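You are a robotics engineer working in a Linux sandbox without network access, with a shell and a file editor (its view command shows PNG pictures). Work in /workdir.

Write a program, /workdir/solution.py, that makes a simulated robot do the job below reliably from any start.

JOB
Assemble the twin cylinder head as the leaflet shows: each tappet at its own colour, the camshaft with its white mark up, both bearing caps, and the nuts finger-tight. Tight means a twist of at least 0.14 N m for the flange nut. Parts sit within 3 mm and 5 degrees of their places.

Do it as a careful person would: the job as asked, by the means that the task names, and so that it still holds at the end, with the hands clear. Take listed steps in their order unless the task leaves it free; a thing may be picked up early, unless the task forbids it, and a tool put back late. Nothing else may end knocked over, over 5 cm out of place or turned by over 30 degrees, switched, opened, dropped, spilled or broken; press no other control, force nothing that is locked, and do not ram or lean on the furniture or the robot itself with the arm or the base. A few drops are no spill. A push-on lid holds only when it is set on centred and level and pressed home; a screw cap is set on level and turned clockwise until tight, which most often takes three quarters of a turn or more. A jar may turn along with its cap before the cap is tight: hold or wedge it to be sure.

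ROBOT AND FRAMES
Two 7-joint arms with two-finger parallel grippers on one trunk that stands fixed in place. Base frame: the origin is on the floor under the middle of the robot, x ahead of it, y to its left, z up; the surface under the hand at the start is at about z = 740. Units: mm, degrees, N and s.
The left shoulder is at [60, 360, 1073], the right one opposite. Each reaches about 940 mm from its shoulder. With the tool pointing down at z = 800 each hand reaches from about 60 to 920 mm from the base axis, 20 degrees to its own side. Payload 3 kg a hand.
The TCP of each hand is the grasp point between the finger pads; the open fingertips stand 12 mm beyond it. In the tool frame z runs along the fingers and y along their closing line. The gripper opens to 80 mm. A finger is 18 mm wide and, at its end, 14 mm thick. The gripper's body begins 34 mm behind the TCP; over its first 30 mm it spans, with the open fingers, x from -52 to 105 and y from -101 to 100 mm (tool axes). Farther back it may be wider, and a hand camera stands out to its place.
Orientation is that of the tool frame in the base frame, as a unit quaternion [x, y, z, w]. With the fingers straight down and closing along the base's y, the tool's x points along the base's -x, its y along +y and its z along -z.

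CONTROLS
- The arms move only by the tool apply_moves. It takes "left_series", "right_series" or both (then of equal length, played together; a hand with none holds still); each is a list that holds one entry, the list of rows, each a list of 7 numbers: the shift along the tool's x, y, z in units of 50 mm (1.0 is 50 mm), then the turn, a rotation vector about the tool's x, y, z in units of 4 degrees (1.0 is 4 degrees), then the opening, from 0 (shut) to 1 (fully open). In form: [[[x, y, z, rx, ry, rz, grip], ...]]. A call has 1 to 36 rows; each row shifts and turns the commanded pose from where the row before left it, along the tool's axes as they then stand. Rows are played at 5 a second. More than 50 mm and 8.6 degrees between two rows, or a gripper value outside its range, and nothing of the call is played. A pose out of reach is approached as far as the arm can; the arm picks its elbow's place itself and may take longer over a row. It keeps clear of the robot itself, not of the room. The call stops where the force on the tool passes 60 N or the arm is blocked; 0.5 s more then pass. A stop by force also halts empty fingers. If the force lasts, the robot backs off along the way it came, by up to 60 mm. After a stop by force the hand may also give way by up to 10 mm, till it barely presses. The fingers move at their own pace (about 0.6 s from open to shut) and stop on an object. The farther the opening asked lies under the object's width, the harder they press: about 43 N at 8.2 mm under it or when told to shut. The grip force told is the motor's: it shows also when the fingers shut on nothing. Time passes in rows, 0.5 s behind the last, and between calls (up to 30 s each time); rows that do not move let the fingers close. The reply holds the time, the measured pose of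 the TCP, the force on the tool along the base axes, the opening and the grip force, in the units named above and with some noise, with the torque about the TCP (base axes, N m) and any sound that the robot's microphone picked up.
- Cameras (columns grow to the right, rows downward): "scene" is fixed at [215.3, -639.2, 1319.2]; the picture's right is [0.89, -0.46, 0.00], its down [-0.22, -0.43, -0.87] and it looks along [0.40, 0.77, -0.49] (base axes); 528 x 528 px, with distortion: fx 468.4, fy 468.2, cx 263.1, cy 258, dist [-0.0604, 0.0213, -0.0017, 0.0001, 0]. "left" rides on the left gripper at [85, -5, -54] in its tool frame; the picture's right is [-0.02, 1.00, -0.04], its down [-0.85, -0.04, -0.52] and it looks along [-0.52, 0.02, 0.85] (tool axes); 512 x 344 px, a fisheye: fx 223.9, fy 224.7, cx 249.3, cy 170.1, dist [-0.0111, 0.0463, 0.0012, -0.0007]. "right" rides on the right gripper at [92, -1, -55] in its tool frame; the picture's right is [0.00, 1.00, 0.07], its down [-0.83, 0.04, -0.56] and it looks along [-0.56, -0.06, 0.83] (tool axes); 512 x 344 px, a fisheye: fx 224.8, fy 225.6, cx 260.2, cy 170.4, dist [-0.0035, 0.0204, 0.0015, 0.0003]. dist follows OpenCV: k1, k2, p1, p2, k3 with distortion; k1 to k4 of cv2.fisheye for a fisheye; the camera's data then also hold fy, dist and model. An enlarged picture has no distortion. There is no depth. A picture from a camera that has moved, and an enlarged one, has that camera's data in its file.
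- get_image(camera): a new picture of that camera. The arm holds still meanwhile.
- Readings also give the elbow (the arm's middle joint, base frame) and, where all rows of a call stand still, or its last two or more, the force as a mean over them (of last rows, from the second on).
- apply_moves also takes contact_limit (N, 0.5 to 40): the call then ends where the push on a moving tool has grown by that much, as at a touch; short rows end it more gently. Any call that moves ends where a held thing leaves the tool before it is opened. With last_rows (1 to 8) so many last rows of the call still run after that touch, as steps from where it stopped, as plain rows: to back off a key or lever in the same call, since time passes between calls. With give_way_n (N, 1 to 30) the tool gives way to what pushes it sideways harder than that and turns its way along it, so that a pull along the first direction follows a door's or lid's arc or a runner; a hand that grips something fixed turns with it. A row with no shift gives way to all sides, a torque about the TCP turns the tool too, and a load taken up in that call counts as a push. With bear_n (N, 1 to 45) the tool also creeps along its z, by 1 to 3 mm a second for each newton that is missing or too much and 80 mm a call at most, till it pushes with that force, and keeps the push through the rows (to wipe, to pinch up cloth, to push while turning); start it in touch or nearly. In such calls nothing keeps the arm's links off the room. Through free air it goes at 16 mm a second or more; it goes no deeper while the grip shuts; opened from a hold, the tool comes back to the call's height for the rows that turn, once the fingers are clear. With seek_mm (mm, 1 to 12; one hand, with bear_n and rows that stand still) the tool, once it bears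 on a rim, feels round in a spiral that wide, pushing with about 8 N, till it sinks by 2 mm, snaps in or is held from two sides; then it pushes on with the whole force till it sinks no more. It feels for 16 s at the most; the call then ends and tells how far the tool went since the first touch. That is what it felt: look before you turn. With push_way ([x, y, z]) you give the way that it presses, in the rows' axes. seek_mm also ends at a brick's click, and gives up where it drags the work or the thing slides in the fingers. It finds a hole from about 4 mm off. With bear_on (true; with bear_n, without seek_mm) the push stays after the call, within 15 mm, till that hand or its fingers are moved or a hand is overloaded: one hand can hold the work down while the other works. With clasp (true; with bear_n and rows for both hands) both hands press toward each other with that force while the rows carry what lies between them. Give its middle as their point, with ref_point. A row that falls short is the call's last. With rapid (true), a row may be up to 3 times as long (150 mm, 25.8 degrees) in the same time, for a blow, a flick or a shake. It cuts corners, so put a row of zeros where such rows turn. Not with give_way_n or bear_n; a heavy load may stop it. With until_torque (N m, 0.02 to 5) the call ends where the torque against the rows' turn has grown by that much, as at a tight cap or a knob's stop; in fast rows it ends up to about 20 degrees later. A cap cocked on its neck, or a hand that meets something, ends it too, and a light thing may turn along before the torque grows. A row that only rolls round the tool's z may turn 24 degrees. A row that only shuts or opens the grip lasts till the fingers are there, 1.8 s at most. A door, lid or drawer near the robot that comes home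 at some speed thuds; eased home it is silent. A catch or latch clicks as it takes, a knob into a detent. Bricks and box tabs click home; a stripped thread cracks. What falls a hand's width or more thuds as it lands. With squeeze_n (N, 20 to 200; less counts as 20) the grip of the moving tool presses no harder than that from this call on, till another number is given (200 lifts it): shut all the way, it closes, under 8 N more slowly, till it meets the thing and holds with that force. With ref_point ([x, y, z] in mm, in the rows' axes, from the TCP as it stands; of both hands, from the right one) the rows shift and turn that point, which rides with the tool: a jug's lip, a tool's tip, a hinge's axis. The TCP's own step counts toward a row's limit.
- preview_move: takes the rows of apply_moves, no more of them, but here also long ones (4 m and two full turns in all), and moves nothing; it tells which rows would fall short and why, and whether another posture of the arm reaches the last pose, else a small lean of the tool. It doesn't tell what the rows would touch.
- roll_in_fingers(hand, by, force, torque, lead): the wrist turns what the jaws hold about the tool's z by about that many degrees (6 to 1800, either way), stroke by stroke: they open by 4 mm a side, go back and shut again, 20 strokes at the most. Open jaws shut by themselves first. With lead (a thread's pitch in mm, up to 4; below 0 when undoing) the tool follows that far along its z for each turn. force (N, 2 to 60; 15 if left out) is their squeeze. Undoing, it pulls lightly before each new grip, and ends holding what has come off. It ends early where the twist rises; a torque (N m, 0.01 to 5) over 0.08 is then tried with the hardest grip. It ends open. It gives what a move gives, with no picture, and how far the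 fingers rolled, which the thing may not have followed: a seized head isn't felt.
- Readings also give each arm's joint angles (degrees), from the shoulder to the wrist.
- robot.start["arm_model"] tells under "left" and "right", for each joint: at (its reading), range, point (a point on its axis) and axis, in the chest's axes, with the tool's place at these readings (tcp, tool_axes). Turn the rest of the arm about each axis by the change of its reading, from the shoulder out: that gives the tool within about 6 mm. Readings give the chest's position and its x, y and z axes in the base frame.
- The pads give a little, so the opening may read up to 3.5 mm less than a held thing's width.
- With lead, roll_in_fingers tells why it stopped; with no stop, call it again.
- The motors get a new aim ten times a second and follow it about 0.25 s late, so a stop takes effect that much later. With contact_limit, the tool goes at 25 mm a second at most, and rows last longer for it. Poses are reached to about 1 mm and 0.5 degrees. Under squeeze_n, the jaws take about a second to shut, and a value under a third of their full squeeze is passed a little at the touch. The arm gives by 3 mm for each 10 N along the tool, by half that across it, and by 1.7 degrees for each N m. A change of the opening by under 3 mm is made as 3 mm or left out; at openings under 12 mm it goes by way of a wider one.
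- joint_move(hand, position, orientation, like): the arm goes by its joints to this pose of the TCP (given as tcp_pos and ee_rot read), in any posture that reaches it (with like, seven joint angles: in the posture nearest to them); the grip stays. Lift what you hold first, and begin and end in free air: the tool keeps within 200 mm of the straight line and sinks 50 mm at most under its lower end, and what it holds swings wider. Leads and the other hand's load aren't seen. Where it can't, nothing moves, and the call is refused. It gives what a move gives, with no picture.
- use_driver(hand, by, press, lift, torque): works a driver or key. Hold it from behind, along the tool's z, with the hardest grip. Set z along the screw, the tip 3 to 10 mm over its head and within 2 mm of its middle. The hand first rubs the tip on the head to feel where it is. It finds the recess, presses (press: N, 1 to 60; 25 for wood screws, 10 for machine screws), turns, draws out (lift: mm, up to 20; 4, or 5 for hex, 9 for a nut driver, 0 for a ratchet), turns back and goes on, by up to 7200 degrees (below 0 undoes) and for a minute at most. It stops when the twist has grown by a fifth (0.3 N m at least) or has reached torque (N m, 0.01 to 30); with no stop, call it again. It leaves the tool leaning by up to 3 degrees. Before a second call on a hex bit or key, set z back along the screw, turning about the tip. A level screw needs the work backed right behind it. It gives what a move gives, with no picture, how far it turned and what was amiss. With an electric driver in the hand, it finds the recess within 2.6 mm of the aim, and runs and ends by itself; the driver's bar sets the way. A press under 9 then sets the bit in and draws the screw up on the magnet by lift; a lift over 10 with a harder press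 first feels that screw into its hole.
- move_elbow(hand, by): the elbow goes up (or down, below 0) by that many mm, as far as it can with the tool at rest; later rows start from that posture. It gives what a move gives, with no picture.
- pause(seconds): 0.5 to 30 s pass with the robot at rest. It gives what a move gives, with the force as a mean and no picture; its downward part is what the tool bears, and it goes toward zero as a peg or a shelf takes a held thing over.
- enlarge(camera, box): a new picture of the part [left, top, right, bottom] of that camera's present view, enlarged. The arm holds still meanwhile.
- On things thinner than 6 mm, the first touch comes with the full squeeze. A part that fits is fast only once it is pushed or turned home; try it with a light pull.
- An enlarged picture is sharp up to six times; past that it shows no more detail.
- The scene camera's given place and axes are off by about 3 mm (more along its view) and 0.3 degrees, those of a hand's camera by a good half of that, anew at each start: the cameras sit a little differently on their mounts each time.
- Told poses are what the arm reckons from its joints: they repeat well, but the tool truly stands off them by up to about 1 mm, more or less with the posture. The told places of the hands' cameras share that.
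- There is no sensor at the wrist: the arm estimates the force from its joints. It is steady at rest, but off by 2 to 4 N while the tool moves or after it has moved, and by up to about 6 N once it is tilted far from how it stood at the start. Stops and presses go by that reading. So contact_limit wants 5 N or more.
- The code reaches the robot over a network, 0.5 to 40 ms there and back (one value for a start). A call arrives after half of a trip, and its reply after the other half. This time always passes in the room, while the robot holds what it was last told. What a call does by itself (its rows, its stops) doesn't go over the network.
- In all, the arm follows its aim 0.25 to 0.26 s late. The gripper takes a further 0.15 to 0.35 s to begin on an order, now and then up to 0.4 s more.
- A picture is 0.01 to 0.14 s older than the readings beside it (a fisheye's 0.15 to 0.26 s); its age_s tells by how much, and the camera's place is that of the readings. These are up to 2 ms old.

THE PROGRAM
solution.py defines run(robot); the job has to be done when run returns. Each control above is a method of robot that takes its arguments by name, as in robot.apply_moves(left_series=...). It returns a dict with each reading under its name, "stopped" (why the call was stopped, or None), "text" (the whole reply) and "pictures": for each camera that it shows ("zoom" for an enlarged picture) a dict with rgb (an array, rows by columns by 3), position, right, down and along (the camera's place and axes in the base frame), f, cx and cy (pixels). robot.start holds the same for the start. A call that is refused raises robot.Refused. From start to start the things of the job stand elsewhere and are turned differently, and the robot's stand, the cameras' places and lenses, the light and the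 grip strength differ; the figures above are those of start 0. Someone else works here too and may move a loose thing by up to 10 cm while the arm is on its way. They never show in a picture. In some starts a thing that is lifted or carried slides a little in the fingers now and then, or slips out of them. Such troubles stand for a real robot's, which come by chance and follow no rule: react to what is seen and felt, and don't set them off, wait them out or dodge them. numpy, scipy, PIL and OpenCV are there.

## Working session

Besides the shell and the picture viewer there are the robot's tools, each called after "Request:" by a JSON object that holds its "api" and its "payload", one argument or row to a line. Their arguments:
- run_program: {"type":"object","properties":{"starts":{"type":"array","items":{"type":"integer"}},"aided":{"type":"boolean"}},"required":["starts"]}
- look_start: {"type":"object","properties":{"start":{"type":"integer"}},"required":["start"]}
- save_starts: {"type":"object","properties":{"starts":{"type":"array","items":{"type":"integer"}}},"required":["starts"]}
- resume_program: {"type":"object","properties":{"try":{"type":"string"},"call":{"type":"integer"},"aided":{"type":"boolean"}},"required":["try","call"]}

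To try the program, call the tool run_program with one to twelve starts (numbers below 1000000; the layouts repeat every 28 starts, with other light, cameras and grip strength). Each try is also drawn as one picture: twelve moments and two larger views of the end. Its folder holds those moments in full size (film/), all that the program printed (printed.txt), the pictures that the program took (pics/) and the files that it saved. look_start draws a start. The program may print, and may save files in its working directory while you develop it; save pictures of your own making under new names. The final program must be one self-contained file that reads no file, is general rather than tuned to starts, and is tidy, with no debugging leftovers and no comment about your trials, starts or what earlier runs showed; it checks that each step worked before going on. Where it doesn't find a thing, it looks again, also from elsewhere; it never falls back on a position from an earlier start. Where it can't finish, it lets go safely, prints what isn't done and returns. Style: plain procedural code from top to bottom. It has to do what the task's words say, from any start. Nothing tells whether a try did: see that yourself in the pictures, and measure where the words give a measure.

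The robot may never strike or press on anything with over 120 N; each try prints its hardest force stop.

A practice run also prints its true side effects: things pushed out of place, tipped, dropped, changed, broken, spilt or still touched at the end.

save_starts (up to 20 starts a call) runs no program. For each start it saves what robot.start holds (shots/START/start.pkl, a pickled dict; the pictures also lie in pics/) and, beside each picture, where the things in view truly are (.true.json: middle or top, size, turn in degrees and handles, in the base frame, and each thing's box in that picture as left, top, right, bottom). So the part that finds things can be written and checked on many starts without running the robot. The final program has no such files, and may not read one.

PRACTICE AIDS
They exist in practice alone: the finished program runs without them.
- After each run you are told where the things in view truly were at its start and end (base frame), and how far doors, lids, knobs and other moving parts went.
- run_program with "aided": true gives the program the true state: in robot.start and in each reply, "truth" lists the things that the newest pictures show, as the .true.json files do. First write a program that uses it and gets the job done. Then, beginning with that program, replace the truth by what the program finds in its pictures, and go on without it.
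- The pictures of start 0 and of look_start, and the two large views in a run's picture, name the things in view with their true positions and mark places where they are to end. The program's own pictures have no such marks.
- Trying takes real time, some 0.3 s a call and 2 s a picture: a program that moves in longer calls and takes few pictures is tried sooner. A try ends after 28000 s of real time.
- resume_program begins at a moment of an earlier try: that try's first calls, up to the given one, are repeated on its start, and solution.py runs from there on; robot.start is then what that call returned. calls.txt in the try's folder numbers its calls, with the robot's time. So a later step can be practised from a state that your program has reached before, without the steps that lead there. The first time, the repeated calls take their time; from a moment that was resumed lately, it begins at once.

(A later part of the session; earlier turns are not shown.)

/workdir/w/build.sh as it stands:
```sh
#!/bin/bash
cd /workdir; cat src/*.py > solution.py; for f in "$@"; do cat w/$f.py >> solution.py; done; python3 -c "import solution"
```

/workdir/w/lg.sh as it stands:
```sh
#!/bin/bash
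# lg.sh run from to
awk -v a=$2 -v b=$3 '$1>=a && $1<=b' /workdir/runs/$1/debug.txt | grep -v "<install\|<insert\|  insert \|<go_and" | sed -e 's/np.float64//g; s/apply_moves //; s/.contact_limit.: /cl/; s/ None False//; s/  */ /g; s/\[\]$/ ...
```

```bash
cd /workdir && cat src/h_handle.py src/z_run.py
```

```text
# ---------------------------------------------------------------- handling a part


def views_of(world, arm, part, pose):
    """Close pictures of a part; the camshaft needs two."""
    if part.kind == "camshaft":
        return [picture(world, arm, apply(pose, (x * world.scale, 0, 0)), 58, part) for x in (-95, 45)]
    return [picture(world, arm, pose[:3, 3], np.linalg.norm(part.model["corners"], axis=1).max() + 14, part)]


def look_again(world, arm, part):
    """Measure a loose part from close by; one that is no longer there is forgotten."""
    views, pose = views_of(world, arm, part, part.pose), part.pose
    if part.kind != "camshaft":
        foot = np.r_[pose[:2, 3], apply(pose, part.model["corners"])[:, 2].min()]
        _, pose = identify({part.kind: part.model}, views[0], foot, 10) or (None, pose)
    pose = refit(part, pose, views, (3, 3, 1, 1, 1, 4))
    if pose is None or not looks_right(part.kind, part.model, pose, views[0]):
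        forget(world, part, doubtful=True)
        return False
    either_way = part.kind == "tappet" and tappet_end(part.model, pose, views[0])[1] is None
    part.pose = end_for_end(pose) if either_way and pose[:3, 2] @ part.pose[:3, 2] < 0 else pose
    part.colour = tappet_colour(part, views[0])
    return True


def measure_held(world, arm):
    """See how the part sits in the fingers; tells whether it shows there.

    One picture tells little about depth, so that is measured only if the part has slid.
    """
    if arm.gap < 5:
        return False
    views = views_of(world, arm, arm.part, arm.tool @ arm.held)
    tool = views[0]["tool"]
    expected = tool @ arm.held
    x, _, z = (arm.held - arm.mount)[:3, 3]
    axes = (tool @ frame(pitch=np.degrees(np.arctan2(x, z))))[:3, :3]
    pose = refit(arm.part, expected, views, (3, 1, 3, 1.9, 5, 1.9), axes)
    if pose is None:
        return False
    if abs((pose - expected)[:3, 3] @ axes[:, 0]) < 1 and angle_between(pose[:3, 2], expected[:3, 2]) < 3:
        pose, _ = fit(arm.part.model, shifted(pose, (expected - pose)[:3, 3]), views,
                      (1, 1, 0.15, 0.5, 0.5, 0.5), (2, 1, 1), axes)
    arm.held = inverse(tool) @ pose
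    return True


def let_go(arm, rise=35):
    """Open the fingers a little and lift them off; a cap that stands on an edge is nudged over first."""
    part, arm.part = arm.part, None
    part.pose = arm.tool @ arm.held
    set_fingers(arm, arm.gap + 8)
    if part.kind == "cap" and part.pose[2, 2] < 0.7:
        move(arm, shifted(arm.aim, -20 * unit(part.pose[:3, 2] * (1, 1, 0))), 3, contact_limit=8)
    move(arm, drawn_back(arm.aim, rise), 8)


def pick(world, parts, seat):
    """Grip one of the parts; gives the arm that holds it, or None."""
    grip = plan_grip(world, parts, seat)
    for _ in range(3):
        if grip is None:
            return None
        arm, part, hover = grip.arm, grip.part, drawn_back(grip.tool)
        arm.opening = grip.opening
        if not (travel(world, arm, hover) and look_again(world, arm, part) and part.colour in (seat.colour, None)):
            break
        grip = plan_grip(world, [part], seat)
        if grip is None or grip.arm is not arm or turn_between(hover, grip.tool) > 45:
            continue
        arm.opening = grip.opening
        if travel(world, arm, drawn_back(grip.tool)) and move_exactly(arm, grip.tool, 7, 0.9):
            set_fingers(arm, 0)
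            arm.part, arm.held = part, inverse(arm.tool) @ grip.tool @ grip.held
            arm.held[1, 3] = grip.held[1, 3]
            if arm.gap < span(part.model, grip.held) + 3.5 and measure_held(world, arm):
                return arm
            arm.part = None
            set_fingers(arm, grip.opening)
        move(arm, drawn_back(grip.tool), 10)
        break
    world.failures.append((arm, drawn_back(hover, -HOVER)))
    return None


def places_to_set_down(world, arm, seat):
    """Poses of the hand that lay its part on free table, or the camshaft on its rest, with their costs."""
    part, options = arm.part, []
    body = body_of(arm, arm.gap + 8)
    if part.kind == "camshaft" and world.rest is not None:
        options += [(0, world.rest @ frame((0, 0, REST_Z * world.scale), yaw, 0, roll) @ inverse(arm.held))
                    for yaw in (0, 180) for roll in range(0, 360, 10)]
    free = CELL * ndimage.distance_transform_edt(ndimage.binary_closing(world.bare))[::6, ::6]
    free -= np.linalg.norm(part.model["corners"], axis=1).max()
    spots = [(3 + max(0, 70 - room) / 10 + np.linalg.norm(spot[:2] - arm.tool[:2, 3]) / 150
              + 4 * max(strain(hand, tool_frame(spot + world.table * UP)) for hand in world.arms), spot)
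             for spot, room in zip(GRID[::6, ::6][free > 25], free[free > 25])]
    for yaw in range(0, 360, 30):
        tool = tool_frame(world.table * UP, yaw, *table_lean(part.kind, arm.held))
        lowest = min(apply(tool @ arm.held, part.model["corners"])[:, 2].min(), apply(tool, body)[:, 2].min() - 2)
        options += [(cost, shifted(tool, spot + (world.table - lowest) * UP)) for cost, spot in spots]
    aligned = part.kind == "camshaft"
    return [(cost + 5 * strain(arm, tool) + turn_between(arm.aim, tool) / 90 + distrust(world, arm, tool)
             + aligned * turn_between(tool @ arm.held, seat.poses[0]) / 15, tool) for cost, tool in options]


def set_down(world, arm, seat):
    """Lay the held part down, as near upright as can be, to take it anew."""
    part = arm.part
    part.pose = arm.tool @ arm.held
    body = body_of(arm, arm.gap + 8)
    others = [(other.model, other.pose) for other in world.parts if other is not part]
    tools = (tool for _, tool in sorted(places_to_set_down(world, arm, seat), key=lambda option: option[0])
             if room_for(world, arm, body, tool) > 3
             and clearance(apply(tool @ arm.held, part.model["edges"][:, :3]), others, 40) > 30)
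    for tool in itertools.islice(tools, 0, 60, 5):
        if arm.gap > 5 and can_follow(world, arm, tool) and travel(world, arm, shifted(tool, 35 * UP)):
            move(arm, tool, 4, contact_limit=8)
            if distance(arm.tool, tool) < 12:
                let_go(arm, HOVER)
                break
    if arm.part and arm.gap > 5:
        raise RuntimeError(f"there is no place to lay the {part.kind} down")
    arm.part = None
    forget(world, part)


def locate_head(world, arm, seat):
    """How far the head stands off its known place, as this camera sees it from here."""
    point = seat.poses[0][:3, 3]
    view = picture(world, arm, point, 120 if seat.kind == "camshaft" else 70)
    pose, score = fit(world.models["head"], world.head, [view], (1.5, 1.5, 1.5, 0.2, 0.2, 0.3), (3, 1.5, 1), pivot=point)
    return pose @ inverse(world.head) if score > 0.25 else np.eye(4)


def line_up(world, arm, seat):
    """Bring the held part right over its seat; gives the hand's pose that would seat it, or None."""
    lift = (ENTRY[seat.kind] * world.scale + 8) * UP
    offset = None
    for _ in range(5):
        _, seated = plan_seating(world, arm, arm.part, arm.held, seat)
        if seated is None:
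            return None
        goal = (np.eye(4) if offset is None else offset) @ seated @ inverse(arm.held)
        hover = shifted(goal, lift)
        if offset is not None and distance(arm.tool, hover) < 12 and turn_between(arm.tool, hover) < 4:
            move_exactly(arm, shifted(hover, -4 * UP))
            seat.offset = offset
            return goal if arm.gap > 5 else None
        if can_follow(world, arm, goal) and travel(world, arm, shifted(hover, 4 * UP)):
            if not measure_held(world, arm):
                return None
            offset = locate_head(world, arm, seat)
        elif arm.gap > 5:
            world.failures.append((arm, goal))
            measure_held(world, arm)
        else:
            return None
    return None


def lower_in(world, arm, seat, goal):
    """Lower the part as far as the fingers have room; tells whether its seat now guides it."""
    body, guided = body_of(arm, arm.gap + 8), GUIDED[seat.kind] * world.scale
    lifts = np.arange(7 * world.scale if seat.kind == "nut" else -0.5, guided - 1, 0.5)
    margin = 4.5 if seat.kind == "cap" else 1.5
    lift = next((lift for lift in lifts if room_for(world, arm, body, shifted(goal, lift * UP)) > margin), lifts[-1])
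    if not move(arm, shifted(goal, lift * UP), 3, contact_limit=9) and arm.tool[2, 3] > goal[2, 3] + guided:
        move(arm, at_height(arm.aim, goal[2, 3] + lift), 1.5, contact_limit=12)
    if seat.kind != "camshaft" and arm.tool[2, 3] > goal[2, 3] + guided and arm.gap > 5:
        play(arm, [arm.aim] * 3, bear_n=8, seek_mm=3, push_way=(-arm.aim[2, :3]).tolist())
    return arm.gap > 5 and arm.tool[2, 3] < goal[2, 3] + guided


def seat_error(world, arm, part, seat):
    """Look at a part in its seat; gives how high it stands and how far it is tilted, or None."""
    place = seat.offset @ min(seat.poses, key=lambda pose: turn_between(pose, part.pose))
    if part.kind == "camshaft":
        arm = go_and_see(world, place[:3, 3] + 260 * UP, place[:3, 3])
        view = picture(world, arm, apply(place, (-14, 0, 0)), 150, part)
        pose, score = fit_camshaft(part.model, place, view)
        pose = refit(part, shifted(pose, (place - pose)[:3, 3]), [view], (1, 1, 0.5, 1.9, 1.9, 1)) if score > 0.33 else None
    else:
        views = views_of(world, arm, part, blend(place, part.pose, 0.5))
        poses = (refit(part, at_height(place, z), views, (0.2, 0.2, 3, 1.9, 1.9, 1.9))
                 for z in np.arange(place[2, 3] + 2, part.pose[2, 3] + 8, 6))
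        pose = next((pose for pose in poses if pose is not None), None)
    if pose is None:
        return None
    part.pose = pose
    return pose[2, 3] - place[2, 3], angle_between(pose[:3, 2], place[:3, 2])


def is_home(error):
    return error is not None and error[0] < 2 and error[1] < 3.5


def press_home(world, arm, part):
    """Push on the top of a part with the shut fingers."""
    start = arm.aim
    set_fingers(arm, 0)
    move(arm, shifted(start, (part.pose - start)[:3, 3] * (1, 1, 0)), 5, contact_limit=8)
    move(arm, at_height(arm.aim, part.pose[2, 3] - ENTRY[part.kind] / 2), 3, contact_limit=15)
    move(arm, at_height(arm.aim, start[2, 3]), 8)
    set_fingers(arm, 40)


def insert(world, arm, seat):
    """Put the held part into its seat and let go; tells whether that came about."""
    for _ in range(3):
        goal = line_up(world, arm, seat)
        if goal is None:
            return False
        if lower_in(world, arm, seat, goal):
            let_go(arm)
            return True
        move(arm, at_height(arm.aim, goal[2, 3] + ENTRY[seat.kind] + 12), 4)
        world.failures.append((arm, goal))
    return False


def sits_well(world, arm, part, seat):
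    """Check a part that was let go in its seat, and press it home if it stands high."""
    error = seat_error(world, arm, part, seat)
    if error and error[0] > 2:
        press_home(world, arm, part)
        error = seat_error(world, arm, part, seat)
    if error is None:
        forget(world, part)
    return is_home(error)


def stand_over_nut(world, nut):
    """Bring a hand upright over a nut, its pads facing two flats and its wrist free to turn; gives that arm."""
    options = []
    for arm, yaw in itertools.product(world.arms, range(-5, 355, 60)):
        tool = tool_frame(nut.pose[:3, 3] + 35 * UP, heading(nut.pose) + yaw)
        effort = max(strain(arm, tool @ frame(yaw=turn)) for turn in (0, 45, 90))
        detour = abs(to_polar(arm, tool) - stance(arm))[3] / 90 + distance(arm.aim, tool) / 150
        options.append((4 * effort + detour + distrust(world, arm, tool), arm, tool))
    for _, arm, tool in sorted(options, key=lambda option: option[0]):
        arm.opening = 24.0
        if can_follow(world, arm, tool) and travel(world, arm, tool):
            return arm
    raise RuntimeError("no hand gets to a nut to turn it")


def run_down(arm):
    """Roll the nut between the fingers until its twist rises."""
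    for _ in range(3):
        reply = arm.robot.roll_in_fingers(hand=arm.hand, by=900, lead=LEAD, torque=0.18)
        note(arm, reply, resync=True)
        if reply["stopped"]:
            return


def twist_home(arm):
    """Turn a nut with the hardest grip; tells whether it came to a stand.

    The torque reading is too coarse for so light a twist. But the nut's corners wedge the pads apart
    only once it takes all that the fingers can give, which is well over 0.14 N m.
    """
    set_fingers(arm, 0)
    gaps = [arm.gap]
    while gaps[-1] < min(gaps) + 0.65 and len(gaps) < 18:
        play(arm, [arm.aim @ frame(yaw=turn) for turn in (2, 4, 6, 6)])
        gaps.append(arm.gap)
    set_fingers(arm, 24)
    return gaps[-1] >= min(gaps) + 0.65


def tighten(world, arm, nut, seat, snug=False):
    """Run a nut down its stud, unless it is snug already, and twist it home; false if it has left the stud."""
    tight = False
    for _ in range(12):
        seat.offset = locate_head(world, arm, seat)
        error = seat_error(world, arm, nut, seat)
        if error is None:
            forget(world, nut)
            return False
        if tight and is_home(error):
            return True
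        arm = stand_over_nut(world, nut)
        hover, stud = arm.aim, locate_head(world, arm, seat) @ seat.poses[0]
        flats = at_height(shifted(hover, (stud - hover)[:3, 3]), nut.pose[2, 3] + 12 - 3 * world.scale)
        if not move_exactly(arm, flats):
            world.failures.append((arm, hover))
        elif snug:
            snug, tight = False, twist_home(arm)
        else:
            run_down(arm)
            snug, tight = True, False
        move(arm, at_height(arm.aim, hover[2, 3]), 8)
    raise RuntimeError("a nut does not come tight")


def loose_parts(world, seat):
    """The loose parts for this seat; else tappets that hide their colour."""
    if seat.kind in missing(world):
        survey(world)
    for colour in (seat.colour, None):
        parts = [part for part in world.parts if (part.kind, part.colour, part.seated) == (seat.kind, colour, False)]
        if parts:
            return parts
    raise RuntimeError(f"a {seat.kind} is nowhere to be seen")


def install(world, seat):
    """Fetch a part for a seat and fit it, starting over whenever a step fails."""
    world.failures, world.doubts = [], []
    for _ in range(16):
        arm = pick(world, loose_parts(world, seat), seat)
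        if arm is None:
            continue
        part = arm.part
        if not insert(world, arm, seat):
            set_down(world, arm, seat)
        elif (tighten if seat.kind == "nut" else sits_well)(world, arm, part, seat):
            seat.part, seat.done, part.seated = part, True, True
            return
    raise RuntimeError(f"a {seat.kind} does not go into its place")


# ---------------------------------------------------------------- the job


def align_camshaft(world):
    """Turn the white mark up again if the work on the bearings has rolled the camshaft."""
    seat = next(seat for seat in world.seats if seat.kind == "camshaft")
    for _ in range(3):
        error = seat_error(world, None, seat.part, seat)
        if error is None or error[1] < 2.8:
            return
        arm = pick(world, [seat.part], seat)
        if arm:
            pose = arm.tool @ arm.held
            upright = pose @ frame(roll=-np.degrees(np.arctan2(pose[2, 1], pose[2, 2])))
            move(arm, upright @ inverse(pose) @ arm.aim, 1, contact_limit=20)
            let_go(arm)


def retighten(world):
    """Go over the nuts twice more, since each one eases its neighbour on the cap as it comes tight."""
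    for seat in [seat for seat in world.seats if seat.kind == "nut"] * 2:
        seat.done = False
        seat.done = tighten(world, stand_over_nut(world, seat.part), seat.part, seat, snug=True)


def inspect(world):
    """Look over the finished head; a part that has left its place counts as not done."""
    arm = go_and_see(world, over_head(world, 0, -60, 380), over_head(world, 0, 0, SADDLE_Z))
    for seat in world.seats:
        if seat.done and seat.kind != "tappet":
            seat.offset = locate_head(world, arm, seat)
            seat.done = is_home(seat_error(world, arm, seat.part, seat))


def clear_hands(world):
    """Lower what a hand still holds until it is borne, let go of it and park both hands."""
    for arm in world.arms:
        if arm.part:
            move(arm, at_height(arm.aim, world.table), 5, contact_limit=8)
            let_go(arm, HOVER)
    make_way(world, None)


def run(robot):
    world = SimpleNamespace(arms=[new_arm(robot, hand) for hand in ("left", "right")], table=740.0,
                            bare=np.zeros(GRID.shape[:2], bool), fixtures=[], parts=[], seats=[], failures=[],
                            doubts=[], rest=None, last_seen=None)
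    try:
        for arm in world.arms:
            calibrate_camera(world, arm)
        measure_head(world)
        world.seats = list_seats(world)
        survey(world)
        for kind, seats in itertools.groupby(world.seats, lambda seat: seat.kind):
            for seat in seats:
                install(world, seat)
            if kind in ("cap", "nut"):
                align_camshaft(world)
        retighten(world)
        inspect(world)
    except (RuntimeError, robot.Refused) as trouble:
        print("Stopped:", trouble)
    clear_hands(world)
    undone = [f"{seat.colour or ''} {seat.kind}".strip() for seat in world.seats if not seat.done]
    if undone or not world.seats:
        print("Not fitted:", ", ".join(undone) or "all parts")
    else:
        print("The cylinder head is assembled.")
```

```bash
cd /workdir && cat w/x6.py w/debug.py w/nut.sh w/ev.sh && w/build.sh debug x6
```

```text
def _yaw(arm, p):
    T = [t for t in arm.robot.get_image(camera=arm.hand).get('truth', []) if 'nut' in t['name'] and np.linalg.norm(np.array(t['centre'])[:2] - p[:2]) < 15]
    return T[0]['yaw'] if T else np.nan
_twist_home = twist_home
def twist_home(arm):
    global play
    p = arm.tool[:3, 3]; a = _yaw(arm, p); G = []; _play = play
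    def play(*x, **k): r = _play(*x, **k); G.append(arm.gap); return r
    r = _twist_home(arm); play = _play; d = wrap(a - _yaw(arm, p))
    _log('twist', r, d, G); _D.setdefault('tw', []).append('%.0f%s' % (d, '' if r else '?')); return r
_inspect = inspect
def inspect(world):
    _inspect(world); _D['tw'].append('| again')
    for seat in world.seats[-4:]:
        nut = seat.part; arm = stand_over_nut(world, nut)
        seat.offset = locate_head(world, arm, seat); seat_error(world, arm, nut, seat); arm = stand_over_nut(world, nut)
        stud = at_height(locate_head(world, arm, seat) @ seat.poses[0], nut.pose[2, 3] + 12 - 3 * world.scale); hover = arm.aim
        move_exactly(arm, shifted(hover, (stud - hover)[:3, 3])); twist_home(arm)
        move(arm, at_height(arm.aim, hover[2, 3]), 8)
    print('TWIST', *_D['tw'])


# ================================================================ development wrappers
import time as _time, pickle as _pickle, os as _os, traceback as _tb
from PIL import Image as _Image
np.set_printoptions(precision=2, suppress=True, linewidth=200)
_D = dict(n=0, calls=0, t=0, truth=[], world=None, depth=0, pics=0, t0=_time.time(), reply={}, events=[])
def _log(*a):
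    with open('debug.txt', 'a') as f: print('%4d %5.0f' % (_D['calls'], _D['t']), '  ' * _D['depth'], *a, file=f)
def _fmt(x):
    if isinstance(x, np.ndarray) and x.shape == (4, 4):
        return 'P(%s y%.1f t%.1f)' % (x[:3, 3].round(1), np.degrees(np.arctan2(-x[0,1],x[1,1])), angle_between(x[:3, 2], UP))
    if isinstance(x, np.ndarray): return str(x.round(2)) if x.size < 8 else 'arr'
    if isinstance(x, SimpleNamespace):
        if hasattr(x, 'arms'): _D['world'] = x; return ''
        if hasattr(x, 'hand'): return x.hand
        if hasattr(x, 'poses'): return 'seat' + (str(x.poses[0][:3, 3].round(1)) if _D['depth'] == 0 else '')
        if hasattr(x, 'checked'): return '%s %s w%.1f c%.1f' % (x.arm.hand, _fmt(x.tool), x.opening, x.cost)
        return '{' + ' '.join(_fmt(v) for k, v in vars(x).items() if k not in ('model','views')) + '}'
    if isinstance(x, dict): return ''
    if isinstance(x, (list, tuple)): return '(' + ','.join(_fmt(v) for v in x[:4]) + ')'
    if isinstance(x, (float, np.floating)): return '%.2f' % x
    return str(x)
def _trace(name, pre=True):
    if name not in globals(): return
    f = globals()[name]
    def g(*a, **k):
        s = name + ' ' + ' '.join(_fmt(v) for v in a) + ''.join(' %s=%s' % (n, _fmt(v)) for n, v in k.items()); t = _time.process_time()
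        if pre: _log(s)
        _D['depth'] += 1
        try: r = f(*a, **k)
        finally: _D['depth'] -= 1
        if name == 'locate_head': _log('  head off', apply(r, a[2].poses[0][:3, 3]) - a[2].poses[0][:3, 3], Rotation.from_matrix(r[:3, :3]).as_rotvec(degrees=True), [round(b[2], 2) for b in _last[-1]['best'].values()]); return r
        _log(('<' + name) if pre else s, '->', _fmt(r), '[%.1fs]' % (_time.process_time() - t) if _time.process_time() - t > 1 else '')
        if name in _EVENT and (r is None or r is False): _D['events'].append('%s@%d' % (name, _D['calls']))
        return r
    globals()[name] = g
_EVENT = ('pick', 'sits_well', 'tighten', 'travel', 'line_up', 'lower_in', 'look_again', 'measure_held')
for _n in ('inspect align_camshaft measure_head survey go_and_see install pick insert set_down tighten line_up lower_in sits_well search_head press_home').split(): _trace(_n)
for _n in ('find_head find_leaflet identify fit_camshaft find_long_thing travel look_again measure_held locate_head forget seat_error plan_grip').split(): _trace(_n, False)
_fit = fit; _picture = picture; _last = []
def picture(*a, **k):
    _flush()
    v = _picture(*a, **k); v['id'] = _D['calls']; v['best'] = {}; _last.append(v)
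    if _D.get('keep'): _pickle.dump({k: x for k, x in v.items() if k in ('f','fy','cx','cy','pose','tool','fisheye')} | dict(truth=_D['truth'], gap=a[1].gap), open('v%04d.pkl' % v['id'], 'wb'))
    return v
def fit(model, pose, views, *a, **k):
    r = _fit(model, pose, views, *a, **k)
    for v in views:
        key = len(model['edges'])
        if 'best' in v and r[1] >= v['best'].get(key, (0, 0, 0.2))[2]: v['best'][key] = (model, r[0], r[1], v['pose'], list(v['screens']))
    return r
_note = note
def note(arm, reply, resync=False):
    aim = arm.aim; r = _note(arm, reply, resync)
    if not r and not reply['stopped'] and not resync: _log('  ! short', arm.hand, (arm.tool - aim)[:3, 3], round(turn_between(arm.tool, aim), 1), reply[arm.hand + '_joint angles'], reply['text'].split('chest axes')[-1].split('\n')[1:])
    return r
_sf = set_fingers
def set_fingers(arm, o):
    _sf(arm, o)
    if o == 0: _log('  shut', arm.gap, _D['reply'][arm.hand + '_finger_force'])
_refit = refit
def refit(part, pose, views, slack, axes=np.eye(3)):
    r = _refit(part, pose, views, slack, axes); b = views[0].get('best', {}).get(len(part.model['edges']), (0, 0, 0))[2]
    _log('  refit', part.kind, '%.2f' % b, None if r is None else ((r - pose)[:3, 3] @ axes, Rotation.from_matrix(r[:3, :3] @ pose[:3, :3].T).as_rotvec(degrees=True) @ axes).__repr__().replace('array', '').replace(' ', ''))
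    return r
def _flush(keep=3):
    while len(_last) > keep:
        v = _last.pop(0); im = np.ascontiguousarray(v['rgb']).copy()
        for j, (m, T, s, P, sc) in enumerate(v['best'].values()):
            w = dict(v, pose=P, screens=sc); c = [(0, 255, 0), (255, 0, 255), (0, 255, 255)][j % 3]
            for u in project(w, visible_edges(m, T, w)[0]): cv2.circle(im, (int(u[0] * 8), int(u[1] * 8)), 7, c, -1, cv2.LINE_AA, 3)
            cv2.putText(im, '%.2f' % s, (70 + 60 * j, 18), 0, .6, c, 2)
        cv2.putText(im, '%d' % v['id'], (2, 18), 0, .6, (255, 255, 0), 2)
        _Image.fromarray(im).save('o%04d.jpg' % v['id'], quality=80)
class _Robot:
    def __init__(self, r): self._r = r
    def __getattr__(self, n):
        x = getattr(self._r, n)
        if n in ('start', 'Refused'): return x
        def g(**k):
            if n == 'apply_moves' and '_hook' in globals(): _hook(self._r, k)
            r = x(**k); _D['calls'] += 1; _D['t'] = r.get('time_s', _D['t']); _D['truth'] = r.get('truth', _D['truth'])
            h = k.get('hand') or ('left' if 'left_series' in k else 'right')
            if h + '_joint angles' in r:
                _D['reply'] = r
                with open('joints.txt', 'a') as f: print([_D['calls'], n, h, r[h + '_joint angles'], r[h + '_elbow'], r[h + '_tcp_pos'], r[h + '_ee_rot']], file=f)
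            if n == 'preview_move':
                if any('fall short' in q for q in r): _log('  preview:', r['text'][:230].replace('\n', ' '))
            elif n not in ('enlarge', 'get_image') and (r['stopped'] or n != 'apply_moves' or (len(k) > 1 and k.get('contact_limit') != 9)):
                _log('  *', n, {a: b for a, b in k.items() if 'series' not in a}, r[h + '_tcp_pos'], 'F', r[h + '_contact_force'], 'gap', r[h + '_finger_gap'], r['text'].split('chest axes')[-1].split('\n')[1:])
            elif 'heard' in r['text']: _log('  * heard', r['text'].split('heard')[1][:60])
            return r
        return g
_run = run
def run(robot):
    try: _run(_Robot(robot))
    except Exception as e: print(''.join(_tb.format_exception(e)[-2:])[-300:]); _log(_tb.format_exc())
    finally:
        _flush(0); w = _D['world']
        if w is not None and hasattr(w, 'head'):
            if _D['truth']:
                T = [t for c in ('scene', 'left', 'right') for t in robot.get_image(camera=c).get('truth', [])]
                T = {(t['name'], tuple(t['centre'])): t for t in _D['truth'] + T if t['name'] != 'leaflet'}; E = {}
                for t in T.values():
                    kind = t['name'].split()[-1]; c = np.array(t['centre'])
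                    P = [apply(s.poses[0], (-14 * w.scale * (kind == 'camshaft'), 0, 0)) for s in w.seats if s.kind == kind and (s.colour or '') in t['name']]
                    if P: E.setdefault(kind, []).append((min(np.linalg.norm(p - c) for p in P), t['tilt']))
                print('TRUE', *['%s%d %.1f/%d' % (k[:3], len(e), *np.max(e, 0)) for k, e in E.items()])
            _log('head', _fmt(w.head), w.scale, [_fmt(p) for _, p in w.fixtures[1:]])
            for p in w.parts: _log(_fmt(p), (apply(inverse(w.head), p.pose[:3, 3]) / w.scale).round(1))
            _Image.fromarray((w.bare[::-1, ::-1] * 255).astype(np.uint8)).save('bare.png')
            for a in w.arms: a.robot = None; a.lens = {k: v for k, v in a.lens.items() if k != 'log'}
            w.bare_head = [{k: x for k, x in v.items() if k not in ('log', 'best')} for v in w.bare_head]
            _pickle.dump(w, open('world.pkl', 'wb'))
        print('real %.0f cpu %.0f' % (_time.time() - _D['t0'], _time.process_time()), *_D['events'])
#!/bin/bash
# nut.sh run : compact story of the tightening
python3 - "$@" <<'PY'
import re,sys
for run in sys.argv[1:]:
    out=run[4:]+':';on=False
    for l in open(f'/workdir/runs/{run}/debug.txt'):
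        if re.search(r' tighten +[lr]',l): on=True;out+='\n  '
        if '<tighten' in l: on=False
        if not on: continue
        if m:=re.search(r'seat_error +(.).*-> \((\S+),',l): out+=' [%s%.1f]'%(m[1],float(m[2]))
        if m:=re.search(r"'torque': (\S+)\} \[\S+ \S+ (\S+)\] F \[(\S+), (\S+), (\S+)\] gap (\S+) .*rolled: (\S+?)\.0.*strokes: (\d+)(.*)",l):
            out+=' %s/%s z%s g%.0f%s%s;'%(m[7],m[8],m[2][1:],float(m[6]),'' if m[1]=='0.2' else ' q'+m[1],' TQ' if 'torque asked' in m[9] else m[9][3:].strip("'] "))
        elif '* apply' in l or '! short' in l: out+=' !'
    print(out)
PY
#!/bin/bash
# ev.sh run from to : story line only
/workdir/w/lg.sh $1 ${2:-0} ${3:-9999} 400 | grep -v "refit\|identify.*None\|pick (\|go_and_see\|travel.*True\|<pick -> [lr]\|line_up [lr]\|<set_down\|survey\|head off\|measure_held.*True\|<line_up -> P\|lower_in [lr]\|<lower_in -> True\|sits_well [lr]\|<sits_well -> True\|tighten [lr]\|<tighten -> True\|look_again.*True\|find_\|fit_cam\|measure_head" | sed -e 's/\([0-9]\)\.[0-9]*\([] ]\)/\1\2/g; s/stopped in row/row/; s/; the commanded pose is now the measured one//; s/plan_grip (.*) seat ->/plan/; s/identify \[[^]]*\]/id/; s/seat_error [a-z]* {\([a-z]*\).*} seat/err \1/; s/the force on the tool changed by as much as was asked/touch/' | cut -c1-${4:-150}
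```

Request:
{"api": "run_program", "payload": {
  "starts": [148,173,175,176],
  "aided": true
}}

```text
start 148: the program ran to its end; ended at 1531 s after 667 calls; force stops 0; side effects: none; picture: runs/037_start148/film.png
truly, at the start (base frame, mm): red tappet middle [474.0, 258.0, 754.0], turned 104.0 degrees; yellow tappet middle [588.0, 324.0, 754.0], turned -106.0 degrees; green tappet middle [499.0, 339.0, 754.0], turned 94.0 degrees; blue tappet middle [343.0, 280.0, 754.0], turned 1.0 degrees; camshaft middle [406.0, 125.0, 773.0], turned -87.0 degrees; bearing cap middle [587.0, -67.0, 750.0], turned -21.0 degrees; bearing cap middle [588.0, -208.0, 750.0], turned -109.0 degrees; flange nut middle [364.0, -3.0, 748.0], turned 176.0 degrees; flange nut middle [566.0, -317.0, 748.0], turned 138.0 degrees; flange nut middle [466.0, -26.0, 748.0], turned -102.0 degrees; flange nut middle [420.0, -94.0, 748.0], turned -108.0 degrees; leaflet middle [833.0, 115.0, 874.0], turned -100.0 degrees
truly, at the end (base frame, mm): red tappet middle [584.0, 178.0, 830.0], turned 17.0 degrees; yellow tappet middle [586.0, 140.0, 830.0], turned -110.0 degrees; green tappet middle [588.0, 100.0, 830.0], turned 96.0 degrees; blue tappet middle [590.0, 62.0, 830.0], turned 94.0 degrees; camshaft middle [586.0, 134.0, 857.0], turned -87.0 degrees; bearing cap middle [592.0, 28.0, 866.0], turned -87.0 degrees; bearing cap middle [583.0, 213.0, 866.0], turned 92.0 degrees; flange nut middle [555.0, 211.0, 881.0], turned -123.0 degrees; flange nut middle [619.0, 29.0, 881.0], turned -153.0 degrees; flange nut middle [564.0, 26.0, 881.0], turned -34.0 degrees; flange nut middle [610.0, 214.0, 881.0], turned -33.0 degrees
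TWIST 3 1 0 0 8 1 6 1 2 0 2 0 | again 1 0 1 1
The cylinder head is assembled.
TRUE tap4 2.6/0 cam1 3.3/0 cap2 3.7/0 nut4 2.6/0
real 1614 cpu 97

start 173: the program ran to its end; ended at 1546 s after 681 calls; force stops 0; side effects: none; picture: runs/037_start173/film.png
truly, at the start (base frame, mm): red tappet middle [500.0, 197.0, 745.0], turned -166.0 degrees; yellow tappet middle [624.0, 120.0, 745.0], turned -79.0 degrees; green tappet middle [570.0, 198.0, 745.0], turned 159.0 degrees; blue tappet middle [379.0, 214.0, 745.0], turned 101.0 degrees; camshaft middle [399.0, -58.0, 767.0], turned -97.0 degrees; bearing cap middle [574.0, -330.0, 741.0], turned 150.0 degrees; bearing cap middle [495.0, -452.0, 741.0], turned -35.0 degrees; flange nut middle [433.0, -193.0, 739.0], turned 155.0 degrees; flange nut middle [309.0, -325.0, 739.0], turned 114.0 degrees; flange nut middle [330.0, -246.0, 739.0], turned -23.0 degrees; flange nut middle [379.0, -264.0, 739.0], turned 177.0 degrees
truly, at the end (base frame, mm): red tappet middle [583.0, -31.0, 828.0], turned -85.0 degrees; yellow tappet middle [579.0, -73.0, 828.0], turned -71.0 degrees; green tappet middle [573.0, -116.0, 828.0], turned 152.0 degrees; blue tappet middle [568.0, -157.0, 828.0], turned -177.0 degrees; camshaft middle [578.0, -80.0, 857.0], turned -97.0 degrees; bearing cap middle [564.0, -194.0, 867.0], turned 83.0 degrees; bearing cap middle [589.0, 6.0, 867.0], turned -97.0 degrees; flange nut middle [618.0, 2.0, 884.0], turned -48.0 degrees; flange nut middle [534.0, -191.0, 884.0], turned -87.0 degrees; flange nut middle [593.0, -198.0, 884.0], turned 140.0 degrees; flange nut middle [559.0, 9.0, 884.0], turned -32.0 degrees
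TWIST 41 32 30 27 1 0 2 1 0 1 2 1 | again 2 1 0 1
The cylinder head is assembled.
TRUE tap4 1.4/0 cam1 1.9/1 cap2 2.1/0 nut4 2.0/0
real 1602 cpu 91 measure_held@188 line_up@188 travel@380

start 175: the program ran to its end; ended at 1463 s after 642 calls; force stops 0; side effects: none; picture: runs/037_start175/film.png
truly, at the start (base frame, mm): red tappet middle [747.0, 303.0, 744.0], turned -12.0 degrees; yellow tappet middle [664.0, 363.0, 744.0], turned -150.0 degrees; green tappet middle [587.0, 248.0, 744.0], turned 165.0 degrees; blue tappet middle [520.0, 221.0, 744.0], turned -64.0 degrees; camshaft middle [544.0, 23.0, 766.0], turned -95.0 degrees; bearing cap middle [782.0, -264.0, 740.0], turned 121.0 degrees; bearing cap middle [528.0, -358.0, 740.0], turned 116.0 degrees; flange nut middle [498.0, -235.0, 738.0], turned 77.0 degrees; flange nut middle [609.0, -405.0, 738.0], turned 87.0 degrees; flange nut middle [671.0, -279.0, 738.0], turned 99.0 degrees; flange nut middle [622.0, -340.0, 738.0], turned 107.0 degrees
truly, at the end (base frame, mm): red tappet middle [728.0, 55.0, 829.0], turned -107.0 degrees; yellow tappet middle [724.0, 12.0, 829.0], turned -154.0 degrees; green tappet middle [720.0, -31.0, 829.0], turned 159.0 degrees; blue tappet middle [715.0, -74.0, 829.0], turned -70.0 degrees; camshaft middle [723.0, 6.0, 858.0], turned -95.0 degrees; bearing cap middle [713.0, -112.0, 868.0], turned 85.0 degrees; bearing cap middle [732.0, 93.0, 868.0], turned -96.0 degrees; flange nut middle [701.0, 96.0, 885.0], turned -91.0 degrees; flange nut middle [742.0, -114.0, 885.0], turned -75.0 degrees; flange nut middle [682.0, -109.0, 885.0], turned -61.0 degrees; flange nut middle [761.0, 90.0, 885.0], turned 14.0 degrees
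TWIST 1 1 4 1 8 3 8 0 1 0 0 0 | again 0 1 0 0
The cylinder head is assembled.
TRUE tap4 1.1/0 cam1 1.5/1 cap2 1.9/0 nut4 1.4/0
real 1483 cpu 97

start 176: the program ran to its end; ended at 1568 s after 688 calls; force stops 0; side effects: none; picture: runs/037_start176/film.png
truly, at the start (base frame, mm): red tappet middle [474.0, 258.0, 754.0], turned 104.0 degrees; yellow tappet middle [588.0, 324.0, 754.0], turned -106.0 degrees; green tappet middle [499.0, 339.0, 754.0], turned 94.0 degrees; blue tappet middle [344.0, 280.0, 754.0], turned 0.0 degrees; camshaft middle [406.0, 125.0, 773.0], turned -87.0 degrees; bearing cap middle [587.0, -67.0, 750.0], turned -21.0 degrees; bearing cap middle [588.0, -208.0, 750.0], turned -109.0 degrees; flange nut middle [364.0, -3.0, 748.0], turned 176.0 degrees; flange nut middle [566.0, -317.0, 748.0], turned 138.0 degrees; flange nut middle [466.0, -26.0, 748.0], turned -102.0 degrees; flange nut middle [420.0, -94.0, 748.0], turned -108.0 degrees; leaflet middle [833.0, 115.0, 874.0], turned -100.0 degrees
truly, at the end (base frame, mm): red tappet middle [584.0, 178.0, 830.0], turned 8.0 degrees; yellow tappet middle [586.0, 139.0, 830.0], turned -103.0 degrees; green tappet middle [588.0, 101.0, 830.0], turned 95.0 degrees; blue tappet middle [590.0, 62.0, 830.0], turned 93.0 degrees; camshaft middle [586.0, 134.0, 857.0], turned -87.0 degrees; bearing cap middle [592.0, 27.0, 866.0], turned -87.0 degrees; bearing cap middle [582.0, 213.0, 866.0], turned 93.0 degrees; flange nut middle [555.0, 211.0, 881.0], turned -116.0 degrees; flange nut middle [564.0, 26.0, 881.0], turned -165.0 degrees; flange nut middle [619.0, 29.0, 881.0], turned -44.0 degrees; flange nut middle [610.0, 214.0, 881.0], turned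 -59.0 degrees
TWIST 12 3 12 12 8 3 7 0 0 1 1 1 | again 1 1 1 1
The cylinder head is assembled.
TRUE tap4 2.2/0 cam1 2.0/0 cap2 2.0/0 nut4 1.9/0
real 1625 cpu 133 look_again@345 pick@345
```

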